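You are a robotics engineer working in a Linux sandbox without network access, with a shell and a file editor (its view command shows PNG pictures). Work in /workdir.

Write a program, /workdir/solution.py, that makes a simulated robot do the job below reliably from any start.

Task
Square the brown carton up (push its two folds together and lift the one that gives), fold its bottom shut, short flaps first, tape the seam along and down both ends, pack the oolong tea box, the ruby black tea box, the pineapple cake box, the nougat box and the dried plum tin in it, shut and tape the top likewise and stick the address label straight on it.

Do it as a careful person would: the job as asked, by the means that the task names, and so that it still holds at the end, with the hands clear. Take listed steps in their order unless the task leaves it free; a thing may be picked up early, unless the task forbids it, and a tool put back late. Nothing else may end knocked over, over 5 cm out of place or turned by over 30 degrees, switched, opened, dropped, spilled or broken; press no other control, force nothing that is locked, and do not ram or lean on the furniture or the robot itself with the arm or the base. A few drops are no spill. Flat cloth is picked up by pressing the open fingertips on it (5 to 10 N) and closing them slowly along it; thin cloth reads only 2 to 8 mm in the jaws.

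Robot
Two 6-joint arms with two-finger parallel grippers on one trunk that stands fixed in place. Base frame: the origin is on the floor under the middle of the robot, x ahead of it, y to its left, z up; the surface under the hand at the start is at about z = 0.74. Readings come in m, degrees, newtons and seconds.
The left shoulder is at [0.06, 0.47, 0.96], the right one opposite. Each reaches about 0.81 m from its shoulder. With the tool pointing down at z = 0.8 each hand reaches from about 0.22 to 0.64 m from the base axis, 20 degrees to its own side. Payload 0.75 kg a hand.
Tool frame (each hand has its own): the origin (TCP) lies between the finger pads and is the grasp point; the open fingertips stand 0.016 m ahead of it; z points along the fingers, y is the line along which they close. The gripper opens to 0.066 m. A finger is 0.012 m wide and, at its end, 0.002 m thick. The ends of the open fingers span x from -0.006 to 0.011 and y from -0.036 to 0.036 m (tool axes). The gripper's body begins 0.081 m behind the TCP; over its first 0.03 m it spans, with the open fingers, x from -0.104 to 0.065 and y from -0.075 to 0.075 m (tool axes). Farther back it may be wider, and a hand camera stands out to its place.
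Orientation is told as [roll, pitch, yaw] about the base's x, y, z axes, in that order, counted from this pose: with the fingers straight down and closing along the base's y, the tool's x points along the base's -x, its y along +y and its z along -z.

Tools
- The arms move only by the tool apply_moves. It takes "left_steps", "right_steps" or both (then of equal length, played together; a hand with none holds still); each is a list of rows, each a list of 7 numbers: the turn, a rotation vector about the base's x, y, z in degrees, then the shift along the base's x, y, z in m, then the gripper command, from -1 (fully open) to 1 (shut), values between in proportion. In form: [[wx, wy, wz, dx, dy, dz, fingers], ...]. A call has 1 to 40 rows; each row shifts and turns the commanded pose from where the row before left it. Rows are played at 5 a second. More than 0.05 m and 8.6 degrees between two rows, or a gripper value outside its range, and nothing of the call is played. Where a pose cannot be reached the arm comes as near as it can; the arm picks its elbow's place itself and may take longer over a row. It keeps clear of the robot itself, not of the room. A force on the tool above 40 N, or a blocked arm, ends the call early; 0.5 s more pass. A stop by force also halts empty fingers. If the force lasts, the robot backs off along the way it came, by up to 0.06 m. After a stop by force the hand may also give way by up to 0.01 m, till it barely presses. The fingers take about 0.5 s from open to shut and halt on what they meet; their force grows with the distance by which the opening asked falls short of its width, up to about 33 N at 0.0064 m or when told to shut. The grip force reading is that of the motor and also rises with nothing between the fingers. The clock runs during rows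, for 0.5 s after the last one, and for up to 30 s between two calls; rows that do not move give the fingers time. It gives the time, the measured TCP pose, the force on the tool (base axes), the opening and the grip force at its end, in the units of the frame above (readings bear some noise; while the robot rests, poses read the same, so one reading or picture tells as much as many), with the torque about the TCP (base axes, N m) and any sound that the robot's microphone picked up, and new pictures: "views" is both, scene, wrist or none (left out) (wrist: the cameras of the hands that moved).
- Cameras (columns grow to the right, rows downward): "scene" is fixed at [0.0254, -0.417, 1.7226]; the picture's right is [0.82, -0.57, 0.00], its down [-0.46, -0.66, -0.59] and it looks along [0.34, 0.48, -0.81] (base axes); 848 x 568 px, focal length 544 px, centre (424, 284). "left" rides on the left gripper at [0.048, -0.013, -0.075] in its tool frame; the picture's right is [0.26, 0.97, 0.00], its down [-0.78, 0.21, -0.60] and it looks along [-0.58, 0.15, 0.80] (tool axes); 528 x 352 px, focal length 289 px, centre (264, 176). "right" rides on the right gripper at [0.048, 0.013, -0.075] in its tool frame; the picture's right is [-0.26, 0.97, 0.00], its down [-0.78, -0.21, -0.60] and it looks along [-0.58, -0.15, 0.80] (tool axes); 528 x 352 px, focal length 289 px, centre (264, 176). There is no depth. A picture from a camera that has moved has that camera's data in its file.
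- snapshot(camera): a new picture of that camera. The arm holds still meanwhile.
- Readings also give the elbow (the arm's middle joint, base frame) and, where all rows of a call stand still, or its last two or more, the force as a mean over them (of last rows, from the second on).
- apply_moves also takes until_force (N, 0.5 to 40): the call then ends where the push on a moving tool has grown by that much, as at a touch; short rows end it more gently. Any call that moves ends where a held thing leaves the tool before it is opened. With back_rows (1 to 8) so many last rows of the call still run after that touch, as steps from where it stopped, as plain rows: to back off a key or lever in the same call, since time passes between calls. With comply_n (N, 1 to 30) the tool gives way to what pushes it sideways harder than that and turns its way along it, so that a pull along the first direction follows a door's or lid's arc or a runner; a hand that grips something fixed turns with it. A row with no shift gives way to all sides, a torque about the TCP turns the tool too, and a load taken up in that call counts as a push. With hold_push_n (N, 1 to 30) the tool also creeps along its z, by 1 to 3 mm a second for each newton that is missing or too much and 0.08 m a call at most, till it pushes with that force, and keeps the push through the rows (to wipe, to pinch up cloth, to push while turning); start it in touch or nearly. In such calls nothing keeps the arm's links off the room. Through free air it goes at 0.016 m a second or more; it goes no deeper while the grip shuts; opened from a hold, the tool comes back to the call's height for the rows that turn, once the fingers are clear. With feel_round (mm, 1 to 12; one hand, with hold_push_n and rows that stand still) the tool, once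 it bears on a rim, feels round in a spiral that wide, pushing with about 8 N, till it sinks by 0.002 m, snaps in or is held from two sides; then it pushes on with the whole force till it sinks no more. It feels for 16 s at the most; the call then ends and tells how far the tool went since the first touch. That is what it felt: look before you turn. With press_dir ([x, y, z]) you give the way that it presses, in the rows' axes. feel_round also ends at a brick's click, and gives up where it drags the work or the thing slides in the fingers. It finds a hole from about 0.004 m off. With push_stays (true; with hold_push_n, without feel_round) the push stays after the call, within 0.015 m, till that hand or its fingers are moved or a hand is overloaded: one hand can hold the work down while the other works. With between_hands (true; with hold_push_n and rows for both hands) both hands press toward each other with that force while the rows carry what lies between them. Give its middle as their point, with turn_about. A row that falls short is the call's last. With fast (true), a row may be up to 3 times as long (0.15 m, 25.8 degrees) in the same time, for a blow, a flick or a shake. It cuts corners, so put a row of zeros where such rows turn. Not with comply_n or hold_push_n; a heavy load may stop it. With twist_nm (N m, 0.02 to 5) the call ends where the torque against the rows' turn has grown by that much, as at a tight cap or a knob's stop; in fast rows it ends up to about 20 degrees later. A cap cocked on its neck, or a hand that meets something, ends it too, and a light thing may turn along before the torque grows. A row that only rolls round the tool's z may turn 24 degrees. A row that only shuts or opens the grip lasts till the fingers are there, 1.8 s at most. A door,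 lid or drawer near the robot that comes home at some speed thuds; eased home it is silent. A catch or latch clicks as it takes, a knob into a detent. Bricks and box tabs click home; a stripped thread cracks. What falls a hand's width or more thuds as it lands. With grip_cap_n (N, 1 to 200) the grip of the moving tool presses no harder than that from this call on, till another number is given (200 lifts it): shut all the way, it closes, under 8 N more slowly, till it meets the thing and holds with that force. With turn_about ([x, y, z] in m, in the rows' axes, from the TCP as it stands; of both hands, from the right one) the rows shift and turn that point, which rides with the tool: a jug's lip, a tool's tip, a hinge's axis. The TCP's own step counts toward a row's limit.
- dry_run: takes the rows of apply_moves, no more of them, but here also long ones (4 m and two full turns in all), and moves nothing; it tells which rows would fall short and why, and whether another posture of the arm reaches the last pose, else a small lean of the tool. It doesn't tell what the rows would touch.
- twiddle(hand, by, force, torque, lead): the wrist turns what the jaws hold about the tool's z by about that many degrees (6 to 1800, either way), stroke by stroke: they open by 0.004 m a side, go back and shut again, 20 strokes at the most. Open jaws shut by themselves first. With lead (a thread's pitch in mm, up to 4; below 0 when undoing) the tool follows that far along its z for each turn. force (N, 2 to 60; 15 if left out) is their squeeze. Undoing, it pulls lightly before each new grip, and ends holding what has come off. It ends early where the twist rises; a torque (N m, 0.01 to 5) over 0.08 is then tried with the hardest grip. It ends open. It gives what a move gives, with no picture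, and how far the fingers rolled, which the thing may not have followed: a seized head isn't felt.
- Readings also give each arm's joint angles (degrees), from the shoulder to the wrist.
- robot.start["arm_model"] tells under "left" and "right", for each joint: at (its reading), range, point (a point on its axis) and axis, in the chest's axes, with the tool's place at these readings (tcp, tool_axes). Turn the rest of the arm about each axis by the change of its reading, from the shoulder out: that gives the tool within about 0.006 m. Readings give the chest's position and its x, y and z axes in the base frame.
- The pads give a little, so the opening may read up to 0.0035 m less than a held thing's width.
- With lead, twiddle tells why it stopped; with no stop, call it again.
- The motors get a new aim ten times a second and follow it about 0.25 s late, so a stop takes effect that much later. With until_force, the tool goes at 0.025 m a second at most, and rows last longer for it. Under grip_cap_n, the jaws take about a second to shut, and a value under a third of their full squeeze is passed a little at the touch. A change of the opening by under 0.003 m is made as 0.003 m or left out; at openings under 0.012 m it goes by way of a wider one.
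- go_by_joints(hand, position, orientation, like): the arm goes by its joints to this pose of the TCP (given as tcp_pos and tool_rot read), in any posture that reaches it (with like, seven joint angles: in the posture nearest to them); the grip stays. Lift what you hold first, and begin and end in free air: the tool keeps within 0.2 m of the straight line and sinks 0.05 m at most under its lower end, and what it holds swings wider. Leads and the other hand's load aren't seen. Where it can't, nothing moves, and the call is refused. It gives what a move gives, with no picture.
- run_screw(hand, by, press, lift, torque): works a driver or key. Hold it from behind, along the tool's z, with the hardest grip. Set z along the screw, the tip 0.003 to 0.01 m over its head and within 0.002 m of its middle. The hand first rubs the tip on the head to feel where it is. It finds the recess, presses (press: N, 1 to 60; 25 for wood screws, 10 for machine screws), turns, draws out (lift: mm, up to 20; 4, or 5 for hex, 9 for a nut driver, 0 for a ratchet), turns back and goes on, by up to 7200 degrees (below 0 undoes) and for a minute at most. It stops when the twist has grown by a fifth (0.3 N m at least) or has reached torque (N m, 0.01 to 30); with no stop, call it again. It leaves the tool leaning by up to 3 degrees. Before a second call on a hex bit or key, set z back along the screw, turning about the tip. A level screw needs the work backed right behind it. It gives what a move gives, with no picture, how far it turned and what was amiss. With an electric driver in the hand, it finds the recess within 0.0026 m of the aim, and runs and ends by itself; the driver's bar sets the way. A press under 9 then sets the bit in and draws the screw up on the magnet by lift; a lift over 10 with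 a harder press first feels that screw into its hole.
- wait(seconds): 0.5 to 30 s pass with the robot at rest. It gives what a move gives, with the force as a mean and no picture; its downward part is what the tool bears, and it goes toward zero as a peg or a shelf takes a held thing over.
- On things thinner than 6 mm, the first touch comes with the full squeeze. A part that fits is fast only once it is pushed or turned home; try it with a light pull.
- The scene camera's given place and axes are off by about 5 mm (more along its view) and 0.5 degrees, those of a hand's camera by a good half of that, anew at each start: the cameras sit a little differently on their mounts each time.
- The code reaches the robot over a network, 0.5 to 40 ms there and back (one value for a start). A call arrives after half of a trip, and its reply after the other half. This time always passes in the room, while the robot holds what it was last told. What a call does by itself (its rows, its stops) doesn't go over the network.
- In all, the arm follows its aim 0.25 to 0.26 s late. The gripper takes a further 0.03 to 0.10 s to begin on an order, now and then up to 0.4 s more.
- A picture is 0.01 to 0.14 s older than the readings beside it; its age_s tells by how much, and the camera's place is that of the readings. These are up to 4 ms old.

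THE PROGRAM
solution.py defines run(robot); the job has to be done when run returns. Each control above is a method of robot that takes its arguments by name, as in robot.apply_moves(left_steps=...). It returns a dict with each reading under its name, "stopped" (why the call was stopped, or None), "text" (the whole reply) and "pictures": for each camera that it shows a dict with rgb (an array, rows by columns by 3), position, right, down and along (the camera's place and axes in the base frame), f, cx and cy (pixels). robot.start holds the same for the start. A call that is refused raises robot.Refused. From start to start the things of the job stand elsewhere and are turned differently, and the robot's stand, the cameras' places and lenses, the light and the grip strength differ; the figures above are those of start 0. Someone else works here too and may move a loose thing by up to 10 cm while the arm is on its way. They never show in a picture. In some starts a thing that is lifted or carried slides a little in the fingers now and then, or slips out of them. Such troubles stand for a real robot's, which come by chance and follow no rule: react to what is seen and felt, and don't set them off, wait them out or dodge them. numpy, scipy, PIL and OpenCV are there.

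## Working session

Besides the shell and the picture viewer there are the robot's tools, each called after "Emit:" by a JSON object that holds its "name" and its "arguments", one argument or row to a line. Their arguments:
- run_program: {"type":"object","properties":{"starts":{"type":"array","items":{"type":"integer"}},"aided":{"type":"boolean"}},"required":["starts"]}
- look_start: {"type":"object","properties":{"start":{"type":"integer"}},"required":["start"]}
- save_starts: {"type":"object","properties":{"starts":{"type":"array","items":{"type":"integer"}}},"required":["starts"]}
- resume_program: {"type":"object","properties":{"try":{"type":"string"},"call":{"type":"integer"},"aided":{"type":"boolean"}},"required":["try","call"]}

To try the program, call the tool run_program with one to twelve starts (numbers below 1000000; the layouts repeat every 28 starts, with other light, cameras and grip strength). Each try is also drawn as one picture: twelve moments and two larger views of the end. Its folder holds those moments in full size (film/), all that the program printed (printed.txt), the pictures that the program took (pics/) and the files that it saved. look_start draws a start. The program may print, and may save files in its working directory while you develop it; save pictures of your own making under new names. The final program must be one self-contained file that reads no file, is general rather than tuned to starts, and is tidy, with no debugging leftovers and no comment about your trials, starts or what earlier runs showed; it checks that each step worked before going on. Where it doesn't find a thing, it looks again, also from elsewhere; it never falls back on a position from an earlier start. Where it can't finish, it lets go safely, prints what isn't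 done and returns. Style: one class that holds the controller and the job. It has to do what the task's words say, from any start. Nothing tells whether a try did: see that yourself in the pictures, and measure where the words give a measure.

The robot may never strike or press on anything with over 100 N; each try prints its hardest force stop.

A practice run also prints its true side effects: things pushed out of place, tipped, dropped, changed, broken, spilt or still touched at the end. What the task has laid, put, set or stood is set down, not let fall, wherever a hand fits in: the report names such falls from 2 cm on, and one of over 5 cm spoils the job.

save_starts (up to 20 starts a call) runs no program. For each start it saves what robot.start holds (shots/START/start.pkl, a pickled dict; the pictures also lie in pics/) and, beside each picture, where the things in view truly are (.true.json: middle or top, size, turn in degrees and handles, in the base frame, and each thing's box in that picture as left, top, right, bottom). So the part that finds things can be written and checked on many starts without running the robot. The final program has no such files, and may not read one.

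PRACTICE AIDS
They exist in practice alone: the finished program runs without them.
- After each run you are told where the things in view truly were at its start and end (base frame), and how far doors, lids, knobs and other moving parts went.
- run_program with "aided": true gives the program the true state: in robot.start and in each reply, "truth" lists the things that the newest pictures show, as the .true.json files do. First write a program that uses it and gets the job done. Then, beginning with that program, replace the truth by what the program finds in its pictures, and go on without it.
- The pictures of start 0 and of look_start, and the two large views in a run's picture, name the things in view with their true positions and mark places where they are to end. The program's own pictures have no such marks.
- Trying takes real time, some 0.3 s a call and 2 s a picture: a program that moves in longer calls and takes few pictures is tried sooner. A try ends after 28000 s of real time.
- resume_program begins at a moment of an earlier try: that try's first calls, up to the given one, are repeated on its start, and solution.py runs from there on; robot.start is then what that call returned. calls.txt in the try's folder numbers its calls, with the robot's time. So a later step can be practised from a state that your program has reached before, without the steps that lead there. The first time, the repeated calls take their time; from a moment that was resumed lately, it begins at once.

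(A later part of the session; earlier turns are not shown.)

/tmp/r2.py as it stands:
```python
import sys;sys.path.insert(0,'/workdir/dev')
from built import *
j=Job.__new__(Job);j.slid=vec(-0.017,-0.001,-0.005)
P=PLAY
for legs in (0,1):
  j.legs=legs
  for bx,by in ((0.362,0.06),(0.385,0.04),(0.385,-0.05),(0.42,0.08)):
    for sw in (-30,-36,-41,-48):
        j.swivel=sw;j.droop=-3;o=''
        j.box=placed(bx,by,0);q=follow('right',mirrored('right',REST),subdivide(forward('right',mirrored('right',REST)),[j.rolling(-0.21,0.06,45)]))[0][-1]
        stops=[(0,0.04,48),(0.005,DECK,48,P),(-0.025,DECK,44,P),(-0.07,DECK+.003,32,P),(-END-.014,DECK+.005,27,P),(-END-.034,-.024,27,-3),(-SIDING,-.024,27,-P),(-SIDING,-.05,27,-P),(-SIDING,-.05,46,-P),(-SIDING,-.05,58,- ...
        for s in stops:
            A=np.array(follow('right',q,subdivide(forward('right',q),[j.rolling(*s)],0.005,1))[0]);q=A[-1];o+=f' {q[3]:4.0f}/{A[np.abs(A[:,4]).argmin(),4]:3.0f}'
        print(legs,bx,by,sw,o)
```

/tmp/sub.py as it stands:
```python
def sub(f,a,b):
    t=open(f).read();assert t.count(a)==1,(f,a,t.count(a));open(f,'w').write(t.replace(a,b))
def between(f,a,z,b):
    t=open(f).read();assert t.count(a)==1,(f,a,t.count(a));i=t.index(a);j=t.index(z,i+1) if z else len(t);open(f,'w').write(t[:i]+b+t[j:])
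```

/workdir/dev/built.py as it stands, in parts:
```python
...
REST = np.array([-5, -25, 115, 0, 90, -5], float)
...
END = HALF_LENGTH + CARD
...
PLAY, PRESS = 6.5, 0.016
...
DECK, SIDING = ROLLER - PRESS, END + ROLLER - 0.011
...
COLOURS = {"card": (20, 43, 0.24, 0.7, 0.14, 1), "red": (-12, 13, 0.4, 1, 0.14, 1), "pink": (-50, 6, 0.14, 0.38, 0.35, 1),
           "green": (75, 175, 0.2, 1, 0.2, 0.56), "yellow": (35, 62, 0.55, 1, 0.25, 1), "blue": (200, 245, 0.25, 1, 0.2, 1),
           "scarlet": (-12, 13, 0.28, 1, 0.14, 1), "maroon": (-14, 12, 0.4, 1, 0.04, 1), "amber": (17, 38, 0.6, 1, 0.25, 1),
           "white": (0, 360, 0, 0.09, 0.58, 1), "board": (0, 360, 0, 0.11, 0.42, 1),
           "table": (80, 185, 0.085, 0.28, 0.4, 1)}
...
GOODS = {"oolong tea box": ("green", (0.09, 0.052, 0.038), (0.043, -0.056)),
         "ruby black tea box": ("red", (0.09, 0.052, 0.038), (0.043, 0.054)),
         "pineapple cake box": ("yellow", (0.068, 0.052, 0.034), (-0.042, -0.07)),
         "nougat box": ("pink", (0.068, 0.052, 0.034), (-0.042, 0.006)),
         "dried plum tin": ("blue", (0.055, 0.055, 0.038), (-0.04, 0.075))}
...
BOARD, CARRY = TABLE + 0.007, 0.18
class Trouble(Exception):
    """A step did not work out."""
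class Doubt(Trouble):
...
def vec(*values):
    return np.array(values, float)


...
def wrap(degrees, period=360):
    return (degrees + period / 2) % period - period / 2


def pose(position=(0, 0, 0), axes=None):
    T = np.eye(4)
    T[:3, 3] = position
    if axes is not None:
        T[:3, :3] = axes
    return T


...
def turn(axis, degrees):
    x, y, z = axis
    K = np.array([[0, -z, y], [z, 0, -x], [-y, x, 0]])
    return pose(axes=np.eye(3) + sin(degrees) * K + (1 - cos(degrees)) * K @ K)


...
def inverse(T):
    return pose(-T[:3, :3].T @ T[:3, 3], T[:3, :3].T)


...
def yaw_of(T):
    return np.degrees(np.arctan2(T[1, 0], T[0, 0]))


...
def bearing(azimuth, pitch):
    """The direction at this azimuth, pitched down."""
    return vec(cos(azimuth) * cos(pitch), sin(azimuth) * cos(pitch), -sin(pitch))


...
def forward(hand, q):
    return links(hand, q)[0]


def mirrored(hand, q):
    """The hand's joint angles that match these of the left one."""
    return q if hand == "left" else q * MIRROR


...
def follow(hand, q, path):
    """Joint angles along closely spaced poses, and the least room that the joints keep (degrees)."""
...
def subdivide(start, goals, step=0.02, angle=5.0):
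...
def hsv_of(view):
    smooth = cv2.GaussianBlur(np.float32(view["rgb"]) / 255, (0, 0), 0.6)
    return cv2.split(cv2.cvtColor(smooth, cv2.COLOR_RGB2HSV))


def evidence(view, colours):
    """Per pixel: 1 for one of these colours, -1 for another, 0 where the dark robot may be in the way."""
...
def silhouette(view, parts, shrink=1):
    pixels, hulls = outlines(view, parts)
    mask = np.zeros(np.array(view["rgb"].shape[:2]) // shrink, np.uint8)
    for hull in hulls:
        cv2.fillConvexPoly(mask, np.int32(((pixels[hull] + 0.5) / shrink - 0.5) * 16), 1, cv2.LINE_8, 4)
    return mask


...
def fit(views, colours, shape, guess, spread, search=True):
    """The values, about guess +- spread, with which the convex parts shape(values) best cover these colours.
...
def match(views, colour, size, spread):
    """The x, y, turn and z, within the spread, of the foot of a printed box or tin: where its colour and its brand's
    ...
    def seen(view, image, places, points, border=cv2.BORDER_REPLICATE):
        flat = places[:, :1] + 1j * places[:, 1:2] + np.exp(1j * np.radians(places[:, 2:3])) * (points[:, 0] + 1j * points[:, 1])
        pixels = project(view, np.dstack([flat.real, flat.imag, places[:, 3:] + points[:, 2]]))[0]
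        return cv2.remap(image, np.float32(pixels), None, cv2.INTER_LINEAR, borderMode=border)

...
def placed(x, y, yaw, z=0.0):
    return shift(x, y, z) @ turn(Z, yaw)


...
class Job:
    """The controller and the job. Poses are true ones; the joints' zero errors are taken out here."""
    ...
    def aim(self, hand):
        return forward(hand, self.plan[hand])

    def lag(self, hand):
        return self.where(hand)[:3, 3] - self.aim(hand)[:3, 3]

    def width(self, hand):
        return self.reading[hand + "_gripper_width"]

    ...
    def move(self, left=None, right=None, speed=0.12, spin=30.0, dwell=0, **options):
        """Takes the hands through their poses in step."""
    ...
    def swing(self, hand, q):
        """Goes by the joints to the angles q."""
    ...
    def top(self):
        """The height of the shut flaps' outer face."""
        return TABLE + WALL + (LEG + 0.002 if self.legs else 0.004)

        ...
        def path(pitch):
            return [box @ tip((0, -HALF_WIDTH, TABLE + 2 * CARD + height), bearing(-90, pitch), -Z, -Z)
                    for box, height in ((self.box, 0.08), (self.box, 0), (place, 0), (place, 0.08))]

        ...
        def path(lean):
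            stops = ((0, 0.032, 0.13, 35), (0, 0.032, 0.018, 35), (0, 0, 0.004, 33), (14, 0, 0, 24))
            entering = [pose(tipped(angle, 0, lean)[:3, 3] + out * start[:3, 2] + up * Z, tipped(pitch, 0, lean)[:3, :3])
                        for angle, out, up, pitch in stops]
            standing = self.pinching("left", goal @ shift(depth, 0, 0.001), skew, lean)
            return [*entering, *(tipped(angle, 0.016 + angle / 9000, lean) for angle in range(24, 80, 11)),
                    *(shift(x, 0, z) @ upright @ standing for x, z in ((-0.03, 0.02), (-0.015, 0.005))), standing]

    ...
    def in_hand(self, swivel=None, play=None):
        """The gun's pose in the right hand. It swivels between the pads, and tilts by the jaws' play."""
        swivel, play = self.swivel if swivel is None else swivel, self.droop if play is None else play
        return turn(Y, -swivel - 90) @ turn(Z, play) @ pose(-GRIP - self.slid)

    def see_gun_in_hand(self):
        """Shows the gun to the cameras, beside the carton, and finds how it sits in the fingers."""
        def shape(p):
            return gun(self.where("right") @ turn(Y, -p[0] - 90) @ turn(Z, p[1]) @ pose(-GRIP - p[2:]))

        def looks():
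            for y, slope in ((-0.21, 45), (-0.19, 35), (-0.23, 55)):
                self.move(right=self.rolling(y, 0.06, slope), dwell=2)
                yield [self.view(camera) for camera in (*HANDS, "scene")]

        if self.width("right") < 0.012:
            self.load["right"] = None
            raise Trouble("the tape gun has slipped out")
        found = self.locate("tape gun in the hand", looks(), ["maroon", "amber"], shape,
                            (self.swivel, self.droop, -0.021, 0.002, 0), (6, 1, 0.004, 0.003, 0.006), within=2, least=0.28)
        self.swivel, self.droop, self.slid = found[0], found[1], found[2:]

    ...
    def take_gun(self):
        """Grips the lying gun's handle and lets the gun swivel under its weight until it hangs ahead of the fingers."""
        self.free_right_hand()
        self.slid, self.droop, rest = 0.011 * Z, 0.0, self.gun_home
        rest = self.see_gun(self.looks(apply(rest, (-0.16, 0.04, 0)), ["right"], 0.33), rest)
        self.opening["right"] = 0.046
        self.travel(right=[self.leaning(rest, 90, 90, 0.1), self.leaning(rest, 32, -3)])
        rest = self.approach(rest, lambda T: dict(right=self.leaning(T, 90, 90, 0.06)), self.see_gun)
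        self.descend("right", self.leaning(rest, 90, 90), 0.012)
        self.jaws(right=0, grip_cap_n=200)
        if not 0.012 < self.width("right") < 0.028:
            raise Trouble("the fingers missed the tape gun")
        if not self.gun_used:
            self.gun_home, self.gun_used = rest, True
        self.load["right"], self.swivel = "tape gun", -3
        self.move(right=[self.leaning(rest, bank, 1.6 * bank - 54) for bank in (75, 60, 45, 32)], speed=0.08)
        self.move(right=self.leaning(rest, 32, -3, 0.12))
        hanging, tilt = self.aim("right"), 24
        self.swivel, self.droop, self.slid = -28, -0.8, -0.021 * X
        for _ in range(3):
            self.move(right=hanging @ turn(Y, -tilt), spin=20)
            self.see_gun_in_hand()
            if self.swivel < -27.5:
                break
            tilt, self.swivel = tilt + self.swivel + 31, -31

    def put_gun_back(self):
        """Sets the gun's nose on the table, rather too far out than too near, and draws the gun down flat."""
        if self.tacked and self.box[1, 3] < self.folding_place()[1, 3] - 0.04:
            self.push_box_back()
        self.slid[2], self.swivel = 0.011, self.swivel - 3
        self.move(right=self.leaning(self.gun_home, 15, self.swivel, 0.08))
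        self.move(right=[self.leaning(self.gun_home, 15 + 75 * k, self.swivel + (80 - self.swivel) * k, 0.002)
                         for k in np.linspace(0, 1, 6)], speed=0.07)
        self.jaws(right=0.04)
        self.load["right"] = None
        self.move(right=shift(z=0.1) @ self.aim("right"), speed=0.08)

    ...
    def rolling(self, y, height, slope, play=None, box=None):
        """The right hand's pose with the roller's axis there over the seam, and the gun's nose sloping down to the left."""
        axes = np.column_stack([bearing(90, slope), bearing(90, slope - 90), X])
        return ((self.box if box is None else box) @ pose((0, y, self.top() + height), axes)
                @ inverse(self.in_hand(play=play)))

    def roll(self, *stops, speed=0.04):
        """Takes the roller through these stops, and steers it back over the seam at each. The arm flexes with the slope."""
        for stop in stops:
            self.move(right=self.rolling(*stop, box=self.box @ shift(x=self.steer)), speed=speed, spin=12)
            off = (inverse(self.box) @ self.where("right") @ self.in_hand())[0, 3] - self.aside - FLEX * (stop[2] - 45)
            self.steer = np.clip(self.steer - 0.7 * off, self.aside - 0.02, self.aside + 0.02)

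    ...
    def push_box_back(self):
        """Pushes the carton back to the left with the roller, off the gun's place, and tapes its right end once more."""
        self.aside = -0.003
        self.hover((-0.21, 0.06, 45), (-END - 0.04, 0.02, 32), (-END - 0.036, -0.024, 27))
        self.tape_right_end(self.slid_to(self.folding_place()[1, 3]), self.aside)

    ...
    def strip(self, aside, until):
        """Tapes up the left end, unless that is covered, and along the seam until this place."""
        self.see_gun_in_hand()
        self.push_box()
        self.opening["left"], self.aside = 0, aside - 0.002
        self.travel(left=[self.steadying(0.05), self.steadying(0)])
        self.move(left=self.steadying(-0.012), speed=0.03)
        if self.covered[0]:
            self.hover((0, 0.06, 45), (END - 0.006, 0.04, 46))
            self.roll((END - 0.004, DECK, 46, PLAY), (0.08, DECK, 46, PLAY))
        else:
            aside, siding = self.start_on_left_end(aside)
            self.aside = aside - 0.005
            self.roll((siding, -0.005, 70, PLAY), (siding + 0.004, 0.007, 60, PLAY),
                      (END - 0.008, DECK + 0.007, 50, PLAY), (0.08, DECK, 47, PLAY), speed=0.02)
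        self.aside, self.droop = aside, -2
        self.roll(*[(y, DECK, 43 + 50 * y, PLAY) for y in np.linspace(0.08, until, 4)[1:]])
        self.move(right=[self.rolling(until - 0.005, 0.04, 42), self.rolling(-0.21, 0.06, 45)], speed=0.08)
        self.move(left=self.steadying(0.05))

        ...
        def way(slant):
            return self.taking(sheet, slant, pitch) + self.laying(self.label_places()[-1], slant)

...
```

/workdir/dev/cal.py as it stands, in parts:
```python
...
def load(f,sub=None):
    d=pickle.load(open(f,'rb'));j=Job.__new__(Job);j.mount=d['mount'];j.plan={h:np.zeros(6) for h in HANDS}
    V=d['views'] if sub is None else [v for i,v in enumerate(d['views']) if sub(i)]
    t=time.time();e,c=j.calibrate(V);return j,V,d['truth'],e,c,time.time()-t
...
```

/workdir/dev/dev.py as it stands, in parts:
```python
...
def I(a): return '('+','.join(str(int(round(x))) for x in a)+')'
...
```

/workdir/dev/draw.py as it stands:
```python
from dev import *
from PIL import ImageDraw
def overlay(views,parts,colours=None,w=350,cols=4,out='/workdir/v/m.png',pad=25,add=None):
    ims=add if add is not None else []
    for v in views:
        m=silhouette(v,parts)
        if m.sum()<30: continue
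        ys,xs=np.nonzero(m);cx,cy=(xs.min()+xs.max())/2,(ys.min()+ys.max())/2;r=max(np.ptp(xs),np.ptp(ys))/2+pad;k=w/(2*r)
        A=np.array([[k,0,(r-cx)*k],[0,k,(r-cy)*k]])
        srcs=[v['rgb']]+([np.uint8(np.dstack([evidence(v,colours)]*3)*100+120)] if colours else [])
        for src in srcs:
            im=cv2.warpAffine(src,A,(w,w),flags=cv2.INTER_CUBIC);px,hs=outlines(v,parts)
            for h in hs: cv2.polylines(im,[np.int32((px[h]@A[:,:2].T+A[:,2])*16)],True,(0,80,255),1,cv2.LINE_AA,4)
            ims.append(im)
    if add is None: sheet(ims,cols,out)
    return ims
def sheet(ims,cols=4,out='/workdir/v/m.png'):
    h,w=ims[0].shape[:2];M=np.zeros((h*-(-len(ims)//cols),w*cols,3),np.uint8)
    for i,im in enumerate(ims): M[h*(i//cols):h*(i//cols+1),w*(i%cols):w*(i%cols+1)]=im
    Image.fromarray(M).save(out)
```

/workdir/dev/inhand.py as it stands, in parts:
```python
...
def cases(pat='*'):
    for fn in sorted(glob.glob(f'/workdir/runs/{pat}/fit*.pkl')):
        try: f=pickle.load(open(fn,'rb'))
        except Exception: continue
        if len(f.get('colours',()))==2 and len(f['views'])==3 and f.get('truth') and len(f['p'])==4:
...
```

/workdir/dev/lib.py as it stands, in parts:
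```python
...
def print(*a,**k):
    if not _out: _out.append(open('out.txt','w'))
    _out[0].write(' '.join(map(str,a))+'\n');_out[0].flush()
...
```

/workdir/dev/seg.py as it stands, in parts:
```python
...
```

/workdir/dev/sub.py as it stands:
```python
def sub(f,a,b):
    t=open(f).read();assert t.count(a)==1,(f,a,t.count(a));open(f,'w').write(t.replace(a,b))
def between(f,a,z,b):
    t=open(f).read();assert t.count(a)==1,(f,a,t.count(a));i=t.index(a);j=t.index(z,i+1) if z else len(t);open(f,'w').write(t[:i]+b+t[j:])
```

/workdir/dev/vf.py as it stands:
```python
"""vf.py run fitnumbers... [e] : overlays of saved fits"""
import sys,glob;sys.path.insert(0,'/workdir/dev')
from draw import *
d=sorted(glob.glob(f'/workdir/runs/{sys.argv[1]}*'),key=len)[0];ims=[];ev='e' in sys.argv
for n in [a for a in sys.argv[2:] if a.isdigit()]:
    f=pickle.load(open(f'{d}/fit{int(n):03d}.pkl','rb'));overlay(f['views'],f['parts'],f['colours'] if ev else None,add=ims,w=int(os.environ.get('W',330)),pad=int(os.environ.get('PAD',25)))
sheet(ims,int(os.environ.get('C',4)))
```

```bash
cd /workdir; cp dev/built.py keep/v108.py; cat > /tmp/e1.py <<'E'
import sys;sys.path.insert(0,'/workdir/dev')
from sub import *
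f='src/e_fold.py'
sub(f,'''        if self.width("right") < 0.012:
            self.load["right"] = None
            raise Trouble("the tape gun has slipped out")
''','''        if self.width("right") < 0.012:
            self.load["right"] = None
            raise Trouble("the tape gun has slipped out")
        self.unwind()
''')
sub(f,'''    def see_gun_in_hand(self):
''','''    def unwind(self):
        """Turns the wrist that carries the gun back, above the carton's side, if it has turned over on its way."""
        if self.plan["right"][4] < 0:
            rest = mirrored("right", REST)
            self.swing("right", follow("right", rest, subdivide(forward("right", rest), [self.rolling(-0.23, 0.14, 45)]))[0][-1])

    def see_gun_in_hand(self):
''')
sub(f,'''        hanging, tilt = self.aim("right"), 24
        self.swivel, self.droop, self.slid = -28, -0.8, -0.021 * X
        for _ in range(3):
            self.move(right=hanging @ turn(Y, -tilt), spin=20)
            self.see_gun_in_hand()
            if self.swivel < -27.5:
                break
            tilt, self.swivel = tilt + self.swivel + 31, -31
''','''        hanging, tilt = self.aim("right"), 22
        self.swivel, self.droop, self.slid = -25, -0.8, -0.021 * X
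        for _ in range(5):
            self.move(right=hanging @ turn(Y, -tilt), spin=20)
            self.see_gun_in_hand()
            if self.swivel < -27.5:
                break
            more = min(0.75 * (self.swivel + 32), 12)
            tilt, self.swivel = tilt + more, self.swivel - more
''')
sub(f,'''            self.push_box_back()
        self.slid[2]''','''            self.push_box_back()
        self.unwind()
        self.slid[2]''')
sub(f,'''and the gun's nose sloping down to the left."""
        axes = np.column_stack([bearing(90, slope), bearing(90, slope - 90), X])
        return ((self.box if box is None else box) @ pose((0, y, self.top() + height), axes)
                @ inverse(self.in_hand(play=play)))
''','''and the gun's nose sloping down to the left.
        A gun that has swivelled far is held a little askew, or the wrist would come straight."""
        axes = np.column_stack([bearing(90, slope), bearing(90, slope - 90), X])
        return ((self.box if box is None else box) @ pose((0, y, self.top() + height), axes)
                @ turn(Y, np.clip(-self.swivel - 35, 0, 6)) @ inverse(self.in_hand(play=play)))
''')
sub(f,'''            self.roll((siding, -0.005, 70, PLAY), (siding + 0.004, 0.007, 60, PLAY),
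                      (END - 0.008, DECK + 0.007, 50, PLAY), (0.08, DECK, 47, PLAY), speed=0.02)
''','''            for y, height, slope in ((siding, -0.005, 70), (siding + 0.003, 0.008, 60), (END - 0.008, 0.007, 50)):
                self.roll((y, height + 0.7 * np.clip(-self.lag("right")[2], 0, 0.01), slope, PLAY), speed=0.02)
            self.roll((0.092, 0.004, 48, PLAY), (0.08, DECK, 47, PLAY), speed=0.03)
''')
E
python3 /tmp/e1.py; ./build.sh; cat > /tmp/r3.py <<'E'
import sys;sys.path.insert(0,'/workdir/dev')
from built import *
j=Job.__new__(Job);j.slid=vec(-0.017,-0.001,-0.005);j.legs=0;j.swivel=-39;j.droop=-7;j.box=placed(.38,.04,0)
rest=mirrored("right", REST)
for box,sw in ((placed(.38,.04,0),-39),(placed(.38,-.045,0),-39),(placed(.42,.08,0),-46)):
  for legs in (0,1):
    j.box=box;j.swivel=sw;j.legs=legs
    a=follow("right", rest, subdivide(forward("right", rest), [j.rolling(-0.21, 0.06, 45)]))[0][-1]
    a=a+(0,0,0,-180,-2*a[4],180*(1 if a[5]<0 else -1))
    b=follow("right", rest, subdivide(forward("right", rest), [j.rolling(-0.23, 0.14, 45)]))[0][-1]
    print(a.round(),b.round())
    print('  ',[tuple(int(x) for x in ((inverse(box)@forward('right',a+(b-a)*t)@j.in_hand())[:3,3]-j.top()*Z)*1000) for t in np.linspace(0,1,8)])
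E
python3 /tmp/r3.py; python3 /tmp/r2.py | grep -E " -(41|48) "
```

```text
[   6.  -26.  127. -123.  -44.  174.] [  1. -27. 112.  49.  57.   6.]
   [(0, -210, 60), (137, -217, 158), (234, -295, 226), (269, -391, 225), (242, -439, 169), (172, -411, 109), (85, -326, 94), (0, -230, 139)]
[   6.  -27.  113. -133.  -53. -171.] [  1. -24.  96.  44.  67.  17.]
   [(0, -210, 59), (97, -126, 313), (188, -246, 549), (251, -488, 612), (273, -671, 465), (242, -654, 231), (148, -458, 92), (0, -230, 139)]
[ -16.  -24.  126. -119.  -62.  159.] [-21. -24. 110.  57.  74.  -9.]
   [(0, -210, 59), (188, -267, 165), (284, -408, 242), (281, -542, 228), (219, -578, 144), (140, -498, 71), (66, -359, 70), (0, -230, 140)]
[ -16.  -25.  112. -124.  -70.  173.] [-21. -21.  94.  54.  82.   2.]
   [(0, -210, 59), (188, -237, 205), (294, -370, 330), (312, -524, 338), (273, -584, 237), (204, -508, 128), (110, -359, 94), (0, -230, 140)]
[  16.  -17.  121. -125.  -29.  179.] [ 12. -19. 107.  42.  43.  14.]
   [(0, -209, 60), (95, -207, 133), (171, -251, 181), (206, -311, 185), (194, -348, 155), (143, -341, 119), (72, -294, 109), (0, -229, 140)]
[  16.  -18.  108. -141.  -39. -162.] [ 12. -17.  91.  34.  54.  26.]
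   [(0, -209, 59), (66, -115, 306), (157, -218, 535), (238, -442, 597), (274, -619, 459), (243, -616, 236), (143, -444, 98), (0, -229, 140)]
0 0.362 0.06 -41   -15/ 23  -24/ 25  -18/ 19  103/  6  107/ 13  118/ 32  129/ 47  134/ 48  102/ 11  -12/  7  105/  9   90/ 22   46/ 24
0 0.362 0.06 -48   -40/ 18  -45/ 25  -51/ 20 -190/  5 -229/ 10 -225/ 27 -213/ 44 -210/ 46 -183/  8  -50/  5 -221/  3 -243/ 15 -318/ 14
0 0.385 0.04 -41    -6/ 23  -18/ 24   -6/ 18   96/ 10  101/ 19  111/ 36  122/ 50  126/ 50   95/ 16    3/ 11   99/ 13   87/ 27   51/ 29
0 0.385 0.04 -48   -32/ 17  -41/ 22  -42/ 16 -222/  1 -240/ 13 -234/ 31 -223/ 47 -219/ 48 -219/ 10 -218/  0  -56/ -2  -73/-20 -130/-20
0 0.385 -0.05 -41    18/ 25    1/ 24   27/ 20   85/ 20   85/ 35   92/ 53  100/ 62  104/ 62   84/ 32   37/ 22   85/ 22   78/ 45   57/ 48
0 0.385 -0.05 -48    -6/ 17  -26/ 17    3/ 11  101/  9   97/ 28  102/ 48  112/ 58  116/ 59  101/ 25   26/ 11   97/ 11   88/ 38   61/ 40
0 0.42 0.08 -41    -5/ 24  -16/ 27   -6/ 20   95/ 10  106/ 15  118/ 31  127/ 45  131/ 45   92/ 13   -0/ 10  102/ 12   89/ 23   47/ 24
0 0.42 0.08 -48   -29/ 17  -36/ 24  -37/ 18 -214/  1 -232/ 10 -226/ 27 -216/ 42 -213/ 43 -210/  8 -216/ -1  -48/ -1  -65/-16 -135/-16
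1 0.362 0.06 -41   -10/ 37  -17/ 39  -11/ 33   43/ 18   75/ 18   98/ 31  110/ 37  118/ 38   38/ 17   -7/ 18   63/ 21   56/ 25   37/ 29
1 0.362 0.06 -48   -27/ 32  -33/ 37  -31/ 31   12/  8   86/  7  112/ 20  128/ 30  137/ 30    3/  5  -27/ 10   65/ 10   53/ 13   29/ 18
1 0.385 0.04 -41    -4/ 37  -12/ 38   -3/ 32   52/ 21   76/ 23   95/ 36  105/ 42  111/ 42   49/ 21    2/ 21   67/ 24   61/ 30   41/ 34
1 0.385 0.04 -48   -21/ 31  -28/ 35  -23/ 28   46/ 11   86/ 11  107/ 26  120/ 35  127/ 35   38/ 10  -18/ 11   73/ 14   63/ 19   37/ 23
1 0.385 -0.05 -41    12/ 38    0/ 38   16/ 34   63/ 32   73/ 40   83/ 56   90/ 60   94/ 60   61/ 38   23/ 34   69/ 35   65/ 49   52/ 53
1 0.385 -0.05 -48    -3/ 32  -15/ 32    1/ 26   67/ 22   79/ 29   90/ 48   98/ 53  103/ 53   65/ 27   11/ 23   74/ 25   69/ 40   52/ 44
1 0.42 0.08 -41    -4/ 38  -11/ 41   -4/ 34   48/ 20   78/ 20  100/ 30  111/ 37  117/ 37   44/ 19   -0/ 20   66/ 22   59/ 25   37/ 29
1 0.42 0.08 -48   -19/ 31  -26/ 37  -22/ 30   36/  9   90/  9  115/ 20  128/ 30  135/ 31   27/  8  -19/ 10   73/ 11   61/ 14   31/ 18
```

```bash
cd /workdir; python3 dev/seg.py 108_start194 "SAVED ruby" 26 | cut -c1-170; echo; python3 dev/seg.py 108_start186 "SAVED ruby" 34 | cut -c1-170
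```

```text
SAVED ruby call 413
fit53 card n2 (376,52,-1,89,-55,-53,-42,-49) q0.40 sd(0,1,0,1,1,1,1,1)
fit54 card n2 (376,52,-1,89,-55,-53,-42,-49) q0.40 sd(0,1,0,1,1,1,1,1)
fit55 yellow n2 (68,52,34) (10,31,-1,0) c0.10 q0.64
fit56 yellow n4 (68,52,34) (10,31,-1,0) c0.07 q0.64
fit57 yellow n4 (68,34,52) (-1,40,59,-1) c0.04 q0.33
fit58 yellow n4 (52,34,68) (-6,32,270,1) c0.08 q0.44
fit59 yellow n6 (68,52,34) (9,31,-1,1) c0.10 q0.62
fit60 yellow n6 (68,34,52) (-6,24,-90,1) c-0.00 q0.40
fit61 yellow n6 (52,34,68) (2,41,-1,3) c0.01 q0.36
fit62 yellow n2 (68,52,34) (37,-71,92,-5) c0.00 q0.61
fit63 yellow n4 (68,52,34) (34,42,89,3) c-0.00 q0.63
fit64 yellow n4 (68,34,52) (-168,-108,0,-3) c0.00 q0.56
fit65 yellow n4 (52,34,68) (-177,27,1,3) c-0.00 q0.49
fit66 yellow n6 (68,52,34) (-168,-131,3,1) c0.00 q0.56
fit67 yellow n6 (68,34,52) (-169,-105,180,0) c0.00 q0.61
fit68 yellow n6 (52,34,68) (-177,25,1,2) c-0.00 q0.58
# trying again: the pineapple cake box is not to be seen
#   line [1742, 1607, 1602]
[443] 689s withdraw l:(322,302,1065) e(0,2,0) F(2,0,-3) w66
swing left (-25,-18,107,-12,79,69)
[445] 691s withdraw r:(348,-151,1144) e(-2,1,1) F(-5,-4,-6) w66
swing right (45,9,59,6,102,-52)
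fit69 card n2 (376,53,0,89,-54,-53,-42,-49) q0.41 sd(0,1,0,1,1,1,1,1)
fit70 card n2 (376,53,0,89,-54,-53,-42,-49) q0.41 sd(0,1,0,1,1,1,1,1)
fit71 yellow n2 (68,52,34) (10,31,0,-1) c0.10 q0.64
fit72 yellow n4 (68,52,34) (10,31,-1,0) c0.09 q0.64

SAVED ruby call 470
fit59 card n2 (364,-4,-1,90,-61,-49,-52,-54) q0.42 sd(0,1,0,1,2,3,1,1)
fit60 card n2 (364,-4,-1,90,-61,-49,-52,-54) q0.42 sd(0,1,0,1,2,3,1,1)
fit61 yellow n2 (68,52,34) (3,73,-10,0) c0.46 q0.84
-> (413,388,764) -10 guess (411,315,764)
[479] !! left hand out of reach, approached as far as the arm can: row 21 (row 21: joint 6 at its end (1 is at the shoulder); short by 0.006 m and 3.0 degrees)
[479] 684s approach l:(465,378,892) e(-6,0,1) F(-8,1,-1) w66
# trying again: the left hand cannot reach
#   line [1742, 1610, 1552, 881, 664]
[481] 687s withdraw l:(465,376,1023) e(-7,-1,3) F(-9,1,-3) w66
swing left (-12,30,54,-1,120,178)
[482] 689s withdraw r:(337,-207,1144) e(0,-1,0) F(-4,-3,-4) w66
swing right (40,-1,72,6,99,-55)
fit62 card n2 (364,-3,-1,90,-62,-48,-52,-54) q0.45 sd(0,1,0,1,2,3,1,1)
fit63 card n2 (364,-3,-1,90,-62,-48,-52,-54) q0.45 sd(0,1,0,1,2,3,1,1)
swing left (-12,33,54,-1,120,178)
swing left (-24,-41,128,0,84,15)
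fit64 yellow n2 (68,52,34) (3,72,-10,-1) c0.41 q0.86
-> (413,387,763) -10 guess (411,315,764)
[492] !! left hand out of reach, approached as far as the arm can: row 21 (row 21: joint 6 at its end (1 is at the shoulder); short by 0.005 m and 3.0 degrees)
[492] 703s approach l:(468,377,894) e(-4,-1,4) F(-6,2,0) w66
# trying again: the left hand cannot reach
#   line [1742, 1610, 1552, 881, 664]
[494] 706s withdraw l:(466,376,1023) e(-6,-2,3) F(-8,2,-4) w66
swing left (-12,30,54,-1,121,177)
[495] 707s withdraw r:(336,-204,1143) e(0,1,0) F(-3,-3,-5) w66
swing right (40,-1,72,6,99,-55)
fit65 card n2 (364,-4,-1,90,-63,-47,-52,-55) q0.46 sd(0,1,0,1,3,3,1,1)
fit66 card n2 (364,-4,-1,90,-63,-47,-52,-55) q0.45 sd(0,1,0,1,3,3,1,1)
swing left (-12,33,54,-1,121,177)
swing left (-24,-41,128,0,84,15)
fit67 yellow n2 (68,52,34) (3,73,-10,0) c0.45 q0.85
-> (413,388,764) -10 guess (411,315,764)
# trying again: the left hand cannot reach
#   line [1742, 1610, 1552, 1541, 775, 664]
```

```bash
cd /workdir; python3 dev/vf.py 108_start194 55 >/dev/null; sed -n '/^def evidence/,/^def fit/p' src/b_wfit.py | head -60; sed -n '/^def match/,/^def moved/p' src/b_wfit.py | head -80; grep -n "COLOURS\|GOODS" -A7 src/a_head.py | head -30
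```

```text
def evidence(view, colours):
    """Per pixel: 1 for one of these colours, -1 for another, 0 where the dark robot may be in the way."""
    h, s, v = hsv_of(view)
    result = np.float32((v < 0.12) | (v < 0.42) & (s < 0.25)) - 1
    for name in colours:
        h0, h1, s0, s1, v0, v1 = COLOURS[name]
        result[((h - h0) % 360 <= h1 - h0) & (s >= s0) & (s <= s1) & (v >= v0) & (v <= v1)] = 1
    if colours[0] in ("white", "table"):
        result[result == 0] = -0.6
    return result


def balance(views):
    """The gains that take the cast and the exposure out of a camera's pictures."""
    table = np.concatenate([view["rgb"][evidence(view, ["table"]) > 0] for view in views])
    return TABLE_COLOUR / np.median(table, 0) if len(table) > 5000 else np.ones(3)


def balanced(rgb, gains):
    return np.uint8(np.clip(rgb * gains, 0, 255 * min(gains.min(), 1)))


def outlines(view, parts):
    """Pixels of the convex parts' corners, and for each part the corners that make its outline."""
    pixels = np.float32(project(view, np.concatenate(parts))[0].clip(-3000, 3000))
    ends = np.cumsum([len(part) for part in parts])
    return pixels, [end - len(part) + cv2.convexHull(pixels[end - len(part):end], returnPoints=False)[:, 0]
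                    for part, end in zip(parts, ends)]


def silhouette(view, parts, shrink=1):
    pixels, hulls = outlines(view, parts)
    mask = np.zeros(np.array(view["rgb"].shape[:2]) // shrink, np.uint8)
    for hull in hulls:
        cv2.fillConvexPoly(mask, np.int32(((pixels[hull] + 0.5) / shrink - 0.5) * 16), 1, cv2.LINE_8, 4)
    return mask


def sample(image, pixels):
    return cv2.remap(image, np.float32(pixels), None, cv2.INTER_LINEAR, borderValue=0)


def edge_misses(view, image, shapes, reach):
    """How far out the seen edge lies along the outline of shapes[0] (nan: none there), and how far out
    each further shape moves that outline. Hidden stretches are left out."""
    pixels, hulls = outlines(view, shapes[0])
    a, b = np.concatenate(hulls), np.concatenate([np.roll(hull, -1) for hull in hulls])
    counts = np.int32(np.linalg.norm(pixels[b] - pixels[a], axis=1).clip(0, 600) / 4 + 0.5)
    t = np.concatenate([(np.arange(n) + 0.5) / max(n, 1) for n in counts])[:, None]
    a, b = np.repeat(a, counts), np.repeat(b, counts)
    if not len(a):
        return np.zeros(0), np.zeros((0, len(shapes) - 1))
    at, out = pixels[a] * (1 - t) + pixels[b] * t, unit(pixels[b] - pixels[a])[:, ::-1] * (1, -1)
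    steps = np.arange(-reach - 2.5, reach + 2.6, 0.5)
    lines = at[:, None] + steps[:, None] * out[:, None]
    profile, model = sample(image, lines), sample(np.float32(silhouette(view, shapes[0])), lines)
    free = np.where(steps > 0, np.cumsum((model > 0.5) & (steps > 1.7), 1) == 0, True)
    rise = np.cumsum(profile * free, 1)
    step = 2 * rise[:, 5:-5] - rise[:, :-10] - rise[:, 10:]
    best = (step + 0.1 * rise[:, 5:-5] - 0.02 * np.abs(steps[5:-5])).argmax(1)
def match(views, colour, size, spread):
    """The x, y, turn and z, within the spread, of the foot of a printed box or tin: where its colour and its brand's
    blue band lie, and its edges fall on the pictures' edges. A view counts as far as neither robot nor carton hides
    the thing, and one view tells no z. Also returns how well colour and edges agree."""
    outline, out = rim(*size[:2])
    top, random = size[2] * Z, np.random.default_rng(0)

    def layers(view):
        own = evidence(view, [colour]) > 0
        bare = cv2.morphologyEx(np.uint8(evidence(view, ["board"]) > 0), cv2.MORPH_OPEN, np.ones((4, 4))) & ~own
        masks = own, ~own & (evidence(view, ["blue"]) > 0), bare, own | (evidence(view, ["card"]) < 0)
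        return *map(np.float32, masks), np.log(np.float32(view["rgb"]) + 40)

    def seen(view, image, places, points, border=cv2.BORDER_REPLICATE):
        flat = places[:, :1] + 1j * places[:, 1:2] + np.exp(1j * np.radians(places[:, 2:3])) * (points[:, 0] + 1j * points[:, 1])
        pixels = project(view, np.dstack([flat.real, flat.imag, places[:, 3:] + points[:, 2]]))[0]
        return cv2.remap(image, np.float32(pixels), None, cv2.INTER_LINEAR, borderMode=border)

    def scores(view, own, band, bare, clear, light, places, step):
        eye = apply(inverse(placed(*places[0])), view["pose"][:3, 3])
        facing, gap = ((eye - outline) * out).sum(1) > 0, max(step, 1.1 * np.linalg.norm(eye) / view["f"])
        inside = np.r_[0.85 * outline + top, 0.5 * outline[::2] + top, outline[facing] + top / 2]
        around = outline + 0.008 * out + ~facing[:, None] * top
        line, way = np.r_[outline + top, outline[facing]], gap * np.r_[out, out[facing]]
        inner, outer = (seen(view, light, places, line + side * way) for side in (-1, 1))
        lit = np.minimum(inner.max(2), outer.max(2)) > np.log(80)
        banded = 1 + 1.5 * np.minimum(seen(view, band, places, inside).mean(1), 0.25)
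        overhang = seen(view, bare, places, outline[facing] + top / 5).mean(1)
        return (banded * seen(view, own, places, inside).mean(1) - seen(view, own, places, around).mean(1) - 0.5 * overhang,
                np.where(lit, np.tanh(np.linalg.norm(inner - outer, axis=2) / 0.45), 0.3).mean(1),
                np.clip(2 * seen(view, clear, places, inside[::3], cv2.BORDER_CONSTANT).mean(1) - 0.4, 0.02, 1))

    images, best, witnesses = [*map(layers, views)], np.zeros((1, 4)), 0
    for count, width, step, weight in ((9000, (*spread, 0), 0.004, 0.7), (7000, (0.018, 0.018, 20, 0), 0.003, 1),
                                       (7000, (0.009, 0.009, 7, 0), 0.002, 1.3), (4000, (0.003, 0.003, 4, 0.005), 0.0015, 1.6),
                                       (2000, (0.0015, 0.0015, 1.5, 0.002), 0.001, 1.6)):
        steps = width * random.uniform(-1, 1, (count, 4)) * (1, 1, 1, witnesses > 1.4)
        steps[::3, 2] += spread[2] * (width[0] > 0.005)
        places = np.r_[best, best[random.integers(len(best), size=count)] + steps]
        tint, edges, sight = np.swapaxes([scores(view, *image, places, step) for view, image in zip(views, images)], 0, 1)
        tint, edges = np.average(tint, 0, sight), np.average(edges, 0, sight)
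        order = np.argsort(-tint - weight * edges)
        crosswise = np.abs(wrap(places[order, 2] - places[order[0], 2], 180)) > 45
        best = places[np.r_[order[~crosswise][:count // 300], order[crosswise][:count // 300]]]
        witnesses = sight[:, order[0]].sum()
    return best[0], tint[order[0]], edges[order[0]]


# ---------------------------------------------------------------------- the things' shapes


def block(xs, ys, zs):
    return np.array(list(itertools.product(xs, ys, zs)), float)


def drum(x, y, radius, zs):
    return np.array([(x + radius * cos(a), y + radius * sin(a), z) for a in range(0, 360, 20) for z in zs])


def placed(x, y, yaw, z=0.0):
    return shift(x, y, z) @ turn(Z, yaw)


def corners(skew):
    """The carton's inner corners about its middle: the ends of the front, left, back and right wall."""
    x, y = HALF_WIDTH * sin(skew), HALF_WIDTH * cos(skew)
    return vec((-x, y - HALF_LENGTH, 0), (-x, y + HALF_LENGTH, 0), (x, HALF_LENGTH - y, 0), (x, -HALF_LENGTH - y, 0))


def carton(skew, upper, legs):
    """The standing carton about its foot. upper: its upper flaps' angles; legs: it stands on its lower flaps."""
    ring, top = corners(skew), (LEG if legs else 0.0) + WALL
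    parts = []
    for a, b, angle in zip(ring, np.roll(ring, -1, 0), upper):
        along = unit(b - a)
        out = vec(-along[1], along[0], 0)
        up, face = cos(angle) * Z - sin(angle) * out, cos(angle) * out + sin(angle) * Z
        parts.append(np.array([end + CARD * t * out + z * Z for end in (a, b) for t in (0, 1) for z in (0, top)]))
        parts.append(np.array([end + top * Z + CARD / 2 * out + r * up + CARD * t * face
                               for end in (a + 0.002 * along, b - 0.002 * along) for t in (-0.5, 0.5) for r in (0, FLAP)]))
58:COLOURS = {"card": (20, 43, 0.24, 0.7, 0.14, 1), "red": (-12, 13, 0.4, 1, 0.14, 1), "pink": (-50, 6, 0.14, 0.38, 0.35, 1),
59-           "green": (75, 175, 0.2, 1, 0.2, 0.56), "yellow": (35, 62, 0.55, 1, 0.25, 1), "blue": (200, 245, 0.25, 1, 0.2, 1),
60-           "scarlet": (-12, 13, 0.28, 1, 0.14, 1), "maroon": (-14, 12, 0.4, 1, 0.04, 1), "amber": (17, 38, 0.6, 1, 0.25, 1),
61-           "white": (0, 360, 0, 0.09, 0.58, 1), "board": (0, 360, 0, 0.11, 0.42, 1),
62-           "table": (80, 185, 0.085, 0.28, 0.4, 1)}
63-# The goods: colour, length, width, height, and place in the carton.
64:GOODS = {"oolong tea box": ("green", (0.09, 0.052, 0.038), (0.043, -0.056)),
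65-         "ruby black tea box": ("red", (0.09, 0.052, 0.038), (0.043, 0.054)),
66-         "pineapple cake box": ("yellow", (0.068, 0.052, 0.034), (-0.042, -0.07)),
67-         "nougat box": ("pink", (0.068, 0.052, 0.034), (-0.042, 0.006)),
68-         "dried plum tin": ("blue", (0.055, 0.055, 0.038), (-0.04, 0.075))}
69-# The height of the board that they stand on, and how far above that they are carried.
70-BOARD, CARRY = TABLE + 0.007, 0.18
71-
```

View /workdir/v/m.png

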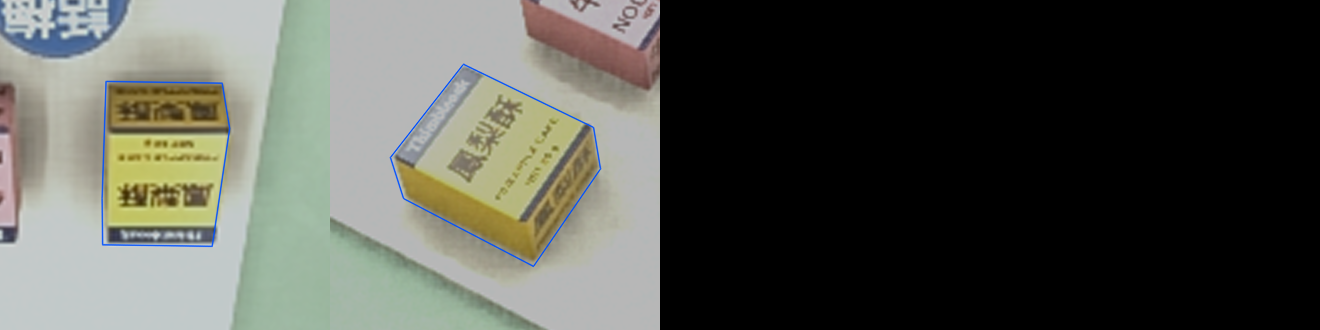

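```bash
cd /workdir; cat > /tmp/y.py <<'E'
import sys,pickle,glob,re;sys.path.insert(0,'/workdir/dev')
from built import *
for d in sorted(glob.glob('runs/108_*')):
    L=open(d+'/out.txt').read();o=''
    for col in ('green','red','yellow','pink','blue'):
        m=re.search(r'fit(\d+) '+col+r' n\d.* c(\S+) q(\S+)',L)
        if not m: continue
        o+=f' {col[:2]} c{m.group(2)} q{m.group(3)}'
        if col=='yellow':
            D=pickle.load(open(f'{d}/fit{int(m.group(1)):03d}.pkl','rb'))
            for v in D['views']:
                P=D['parts'][0];top=P[P[:,2]>P[:,2].mean()];mask=silhouette(v,[top.mean(0)+0.7*(top-top.mean(0))])>0
                h,s,val=[a[mask] for a in hsv_of(v)];k=val>np.median(val) if mask.sum() else []
                if mask.sum()>10 and k.sum(): o+=f' [h{np.median(h[k]):.0f} s{np.median(s[k]):.2f} v{np.median(val[k]):.2f}]'
    print(d[-3:],o)
E
python3 /tmp/y.py; cat dev/gt2.py | head -40
```

```text
168  gr c0.51 q0.80 re c0.35 q0.75 ye c0.18 q0.74 [h59 s0.52 v0.79] [h60 s0.52 v0.74] pi c0.46 q0.56 bl c0.43 q0.74
169  gr c0.48 q0.82 re c0.29 q0.68 ye c0.55 q0.66 [h48 s0.63 v0.90] [h48 s0.64 v0.90] pi c0.52 q0.63 bl c0.44 q0.70
171  gr c0.70 q0.85 re c0.38 q0.82 ye c0.54 q0.82 [h55 s0.67 v0.96] [h46 s0.55 v0.97] pi c0.50 q0.69 bl c0.58 q0.86
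173  gr c0.50 q0.59 re c0.31 q0.71 ye c0.12 q0.61 [h60 s0.53 v0.75] [h60 s0.46 v0.77] pi c0.25 q0.57 bl c0.44 q0.79
175 
176  gr c0.48 q0.80 re c0.37 q0.74 ye c0.69 q0.83 [h46 s0.72 v0.96] [h46 s0.72 v0.93] pi c0.70 q0.66 bl c0.48 q0.86
178 
180  gr c0.63 q0.73 re c0.38 q0.70 ye c0.34 q0.76 [h50 s0.61 v0.84] [h53 s0.52 v0.86] pi c0.68 q0.64 bl c0.60 q0.81
183  gr c0.64 q0.85 re c0.30 q0.70 ye c0.65 q0.85 [h49 s0.64 v0.88] [h49 s0.69 v0.95] pi c0.35 q0.65 bl c0.56 q0.90
186  gr c0.34 q0.82 re c0.24 q0.81 ye c0.46 q0.84 [h48 s0.70 v0.94] [h60 s0.02 v1.00]
190  gr c0.64 q0.70 re c0.57 q0.82 ye c0.18 q0.62 [h54 s0.48 v0.83] [h58 s0.43 v0.65] pi c0.52 q0.64 bl c0.62 q0.74
194  gr c0.27 q0.65 re c0.30 q0.69 ye c0.10 q0.64 [h61 s0.45 v0.77] [h60 s0.25 v0.72] pi c0.15 q0.64 bl c0.58 q0.78
"""gt2.py part : reruns saved goods matches against the truth"""
import sys,glob,re,importlib;sys.path.insert(0,'/workdir/dev')
from dev import *
import built
part=int(sys.argv[1]);NAME={v[0]:k for k,v in GOODS.items()}
cases=[]
for d in sorted(sum((glob.glob(f'/workdir/runs/{r}_*') for r in ('096','097','105')),[])):
    try: T=open(d+'/out.txt').read()
    except: continue
    seen={}
    for n,c,k,size in re.findall(r'fit(\d+) (green|red|yellow|pink) n(\d) \((.*?)\)',T):
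        if tuple(int(x)/1000 for x in size.split(','))==GOODS[NAME[c]][1] and int(k)>1:
            seen[c]=seen.get(c,0)+1
            if seen[c]<=(9 if '105_start114' in d else 2): cases.append((d,int(n),c,seen[c]))
for d,n,c,k in cases[part::2]:
    f=pickle.load(open(f'{d}/fit{n:03d}.pkl','rb'));t=f['truth'].get(NAME[c]);F=f['frame']
    if not t: continue
    far=abs(F[2,3]-BOARD)<1e-9 and abs(yaw_of(F))<1e-9
    p,tint,q=built.match(f['views'],c,GOODS[NAME[c]][1],(.22,.22,90) if far else (.11,.11,90))
    def err(p):
        G=F@placed(*p);return np.r_[(G[:2,3]-t['centre'][:2])*1000,wrap(yaw_of(G)-t['yaw']-90,180)]
    e,e0=err(p),err(f['p'])
    print(d[14:],n,c,'far' if far else 'near',I(e0),I(e),f'{tint:.2f} {q:.2f}','BAD0'*int(abs(e0[2])>12 or np.hypot(*e0[:2])>14),'BAD1'*int(abs(e[2])>12 or np.hypot(*e[:2])>14),flush=True)
```

```bash
cd /workdir; cat > /tmp/e2.py <<'E'
import sys;sys.path.insert(0,'/workdir/dev')
from sub import *
sub('src/a_head.py','''           "table": (80, 185, 0.085, 0.28, 0.4, 1)}''','''           "table": (80, 185, 0.085, 0.28, 0.4, 1),
           "glaring yellow": (48, 68, 0.2, 1, 0.55, 1), "glaring pink": (-75, -20, 0.07, 0.14, 0.6, 1)}''')
sub('src/b_wfit.py','''own = evidence(view, [colour]) > 0''','''own = evidence(view, [name for name in (colour, "glaring " + colour) if name in COLOURS]) > 0''')
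E
python3 /tmp/e2.py; ./build.sh; cat > dev/gt4.py <<'E'
import sys,glob,re;sys.path.insert(0,'/workdir/dev')
from dev import *
import built
part=int(sys.argv[1]);NAME={v[0]:k for k,v in GOODS.items()};cases=[]
for d in sorted(glob.glob('/workdir/runs/108_*')):
    T=open(d+'/out.txt').read();seen={}
    for n,c,k,size,t,q in re.findall(r'fit(\d+) (yellow|pink) n(\d) \((.*?)\).* c(\S+) q(\S+)',T):
        seen[c]=seen.get(c,0)+1
        if seen[c]<=2 and int(k)>1: cases.append((d,int(n),c,t,q))
for d,n,c,t0,q0 in cases[part::2]:
    f=pickle.load(open(f'{d}/fit{n:03d}.pkl','rb'));t=f['truth'].get(NAME[c]);F=f['frame']
    if not t: continue
    far=abs(F[2,3]-BOARD)<1e-9 and abs(yaw_of(F))<1e-9
    p,tint,q=built.match(f['views'],c,GOODS[NAME[c]][1],(.22,.22,90) if far else (.11,.11,90))
    def err(p):
        G=F@placed(*p);return np.r_[(G[:2,3]-t['centre'][:2])*1000,wrap(yaw_of(G)-t['yaw']-90,180)]
    print(d[-3:],n,c,'far' if far else 'near',I(err(f['p'])),I(err(p)),t0,q0,f'-> {tint:.2f} {q:.2f}',flush=True)
E
(python3 dev/gt4.py 0 > /tmp/g0 & python3 dev/gt4.py 1 > /tmp/g1; wait); sort /tmp/g0 /tmp/g1
```

```text
168 55 yellow far (7,-3,-1) (6,-4,-1) 0.18 0.74 -> 0.68 0.74
168 56 yellow near (7,-3,-1) (7,-3,-1) 0.44 0.73 -> 0.67 0.73
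168 62 pink far (5,-3,-2) (5,-3,-2) 0.46 0.56 -> 0.53 0.56
168 63 pink far (7,-4,-2) (7,-4,-2) 0.57 0.67 -> 0.61 0.66
169 57 yellow far (5,1,2) (2,1,1) 0.55 0.66 -> 0.60 0.71
169 58 yellow near (2,1,0) (2,1,0) 0.55 0.71 -> 0.61 0.73
169 64 pink far (1,-1,0) (1,0,0) 0.52 0.63 -> 0.58 0.63
169 65 pink near (3,1,1) (3,1,0) 0.80 0.71 -> 0.80 0.71
171 61 yellow far (-8,4,1) (-8,4,1) 0.54 0.82 -> 0.66 0.83
171 62 yellow near (-7,4,0) (-8,5,0) 0.58 0.80 -> 0.56 0.78
171 68 pink far (-7,4,0) (-7,4,0) 0.50 0.69 -> 0.53 0.69
171 69 pink near (-21,-8,0) (-21,-8,0) 0.56 0.57 -> 0.56 0.57
173 65 yellow far (7,-2,1) (6,-3,1) 0.12 0.61 -> 0.59 0.60
173 66 yellow near (10,0,1) (10,0,0) 0.32 0.55 -> 0.77 0.55
173 72 pink far (5,-4,-1) (6,-5,-1) 0.25 0.57 -> 0.43 0.56
173 73 pink far (6,-4,0) (5,-3,0) 0.36 0.58 -> 0.53 0.58
176 53 yellow far (1,0,0) (1,0,0) 0.69 0.83 -> 0.69 0.83
176 54 yellow near (2,0,0) (2,0,0) 0.64 0.73 -> 0.64 0.73
176 60 pink far (0,0,0) (0,0,0) 0.70 0.66 -> 0.71 0.66
176 61 pink near (1,0,0) (1,0,0) 0.74 0.71 -> 0.74 0.71
180 57 yellow far (4,2,1) (4,1,0) 0.34 0.76 -> 0.72 0.77
180 58 yellow near (5,3,0) (5,3,0) 0.45 0.65 -> 0.75 0.66
180 64 pink far (5,2,0) (5,1,0) 0.68 0.64 -> 0.71 0.63
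180 65 pink near (5,2,1) (5,2,1) 0.76 0.62 -> 0.76 0.63
183 53 yellow far (0,-1,0) (0,-1,0) 0.65 0.85 -> 0.69 0.87
183 54 yellow near (-1,0,0) (-1,-1,0) 0.83 0.90 -> 0.82 0.91
183 60 pink far (1,-2,-1) (1,-2,-1) 0.35 0.65 -> 0.37 0.65
183 61 pink near (2,-2,-2) (1,-2,-1) 0.47 0.74 -> 0.53 0.72
186 61 yellow far (2,1,0) (2,0,0) 0.46 0.84 -> 0.50 0.85
186 64 yellow far (2,0,0) (3,1,0) 0.41 0.86 -> 0.47 0.85
190 53 yellow far (4,0,0) (4,0,0) 0.18 0.62 -> 0.56 0.67
190 54 yellow near (4,0,0) (2,-1,0) 0.34 0.64 -> 0.55 0.67
190 60 pink far (0,-2,-1) (0,-1,-1) 0.52 0.64 -> 0.52 0.64
190 61 pink near (2,0,-2) (1,-1,0) 0.59 0.60 -> 0.57 0.61
194 119 pink far (-8,0,0) (-8,0,0) 0.15 0.64 -> 0.25 0.63
194 120 pink near (-7,2,0) (-7,2,0) 0.41 0.55 -> 0.43 0.54
194 55 yellow far (-10,1,0) (-10,1,0) 0.10 0.64 -> 0.58 0.65
194 56 yellow far (-11,1,0) (-11,1,1) 0.07 0.64 -> 0.54 0.64
```

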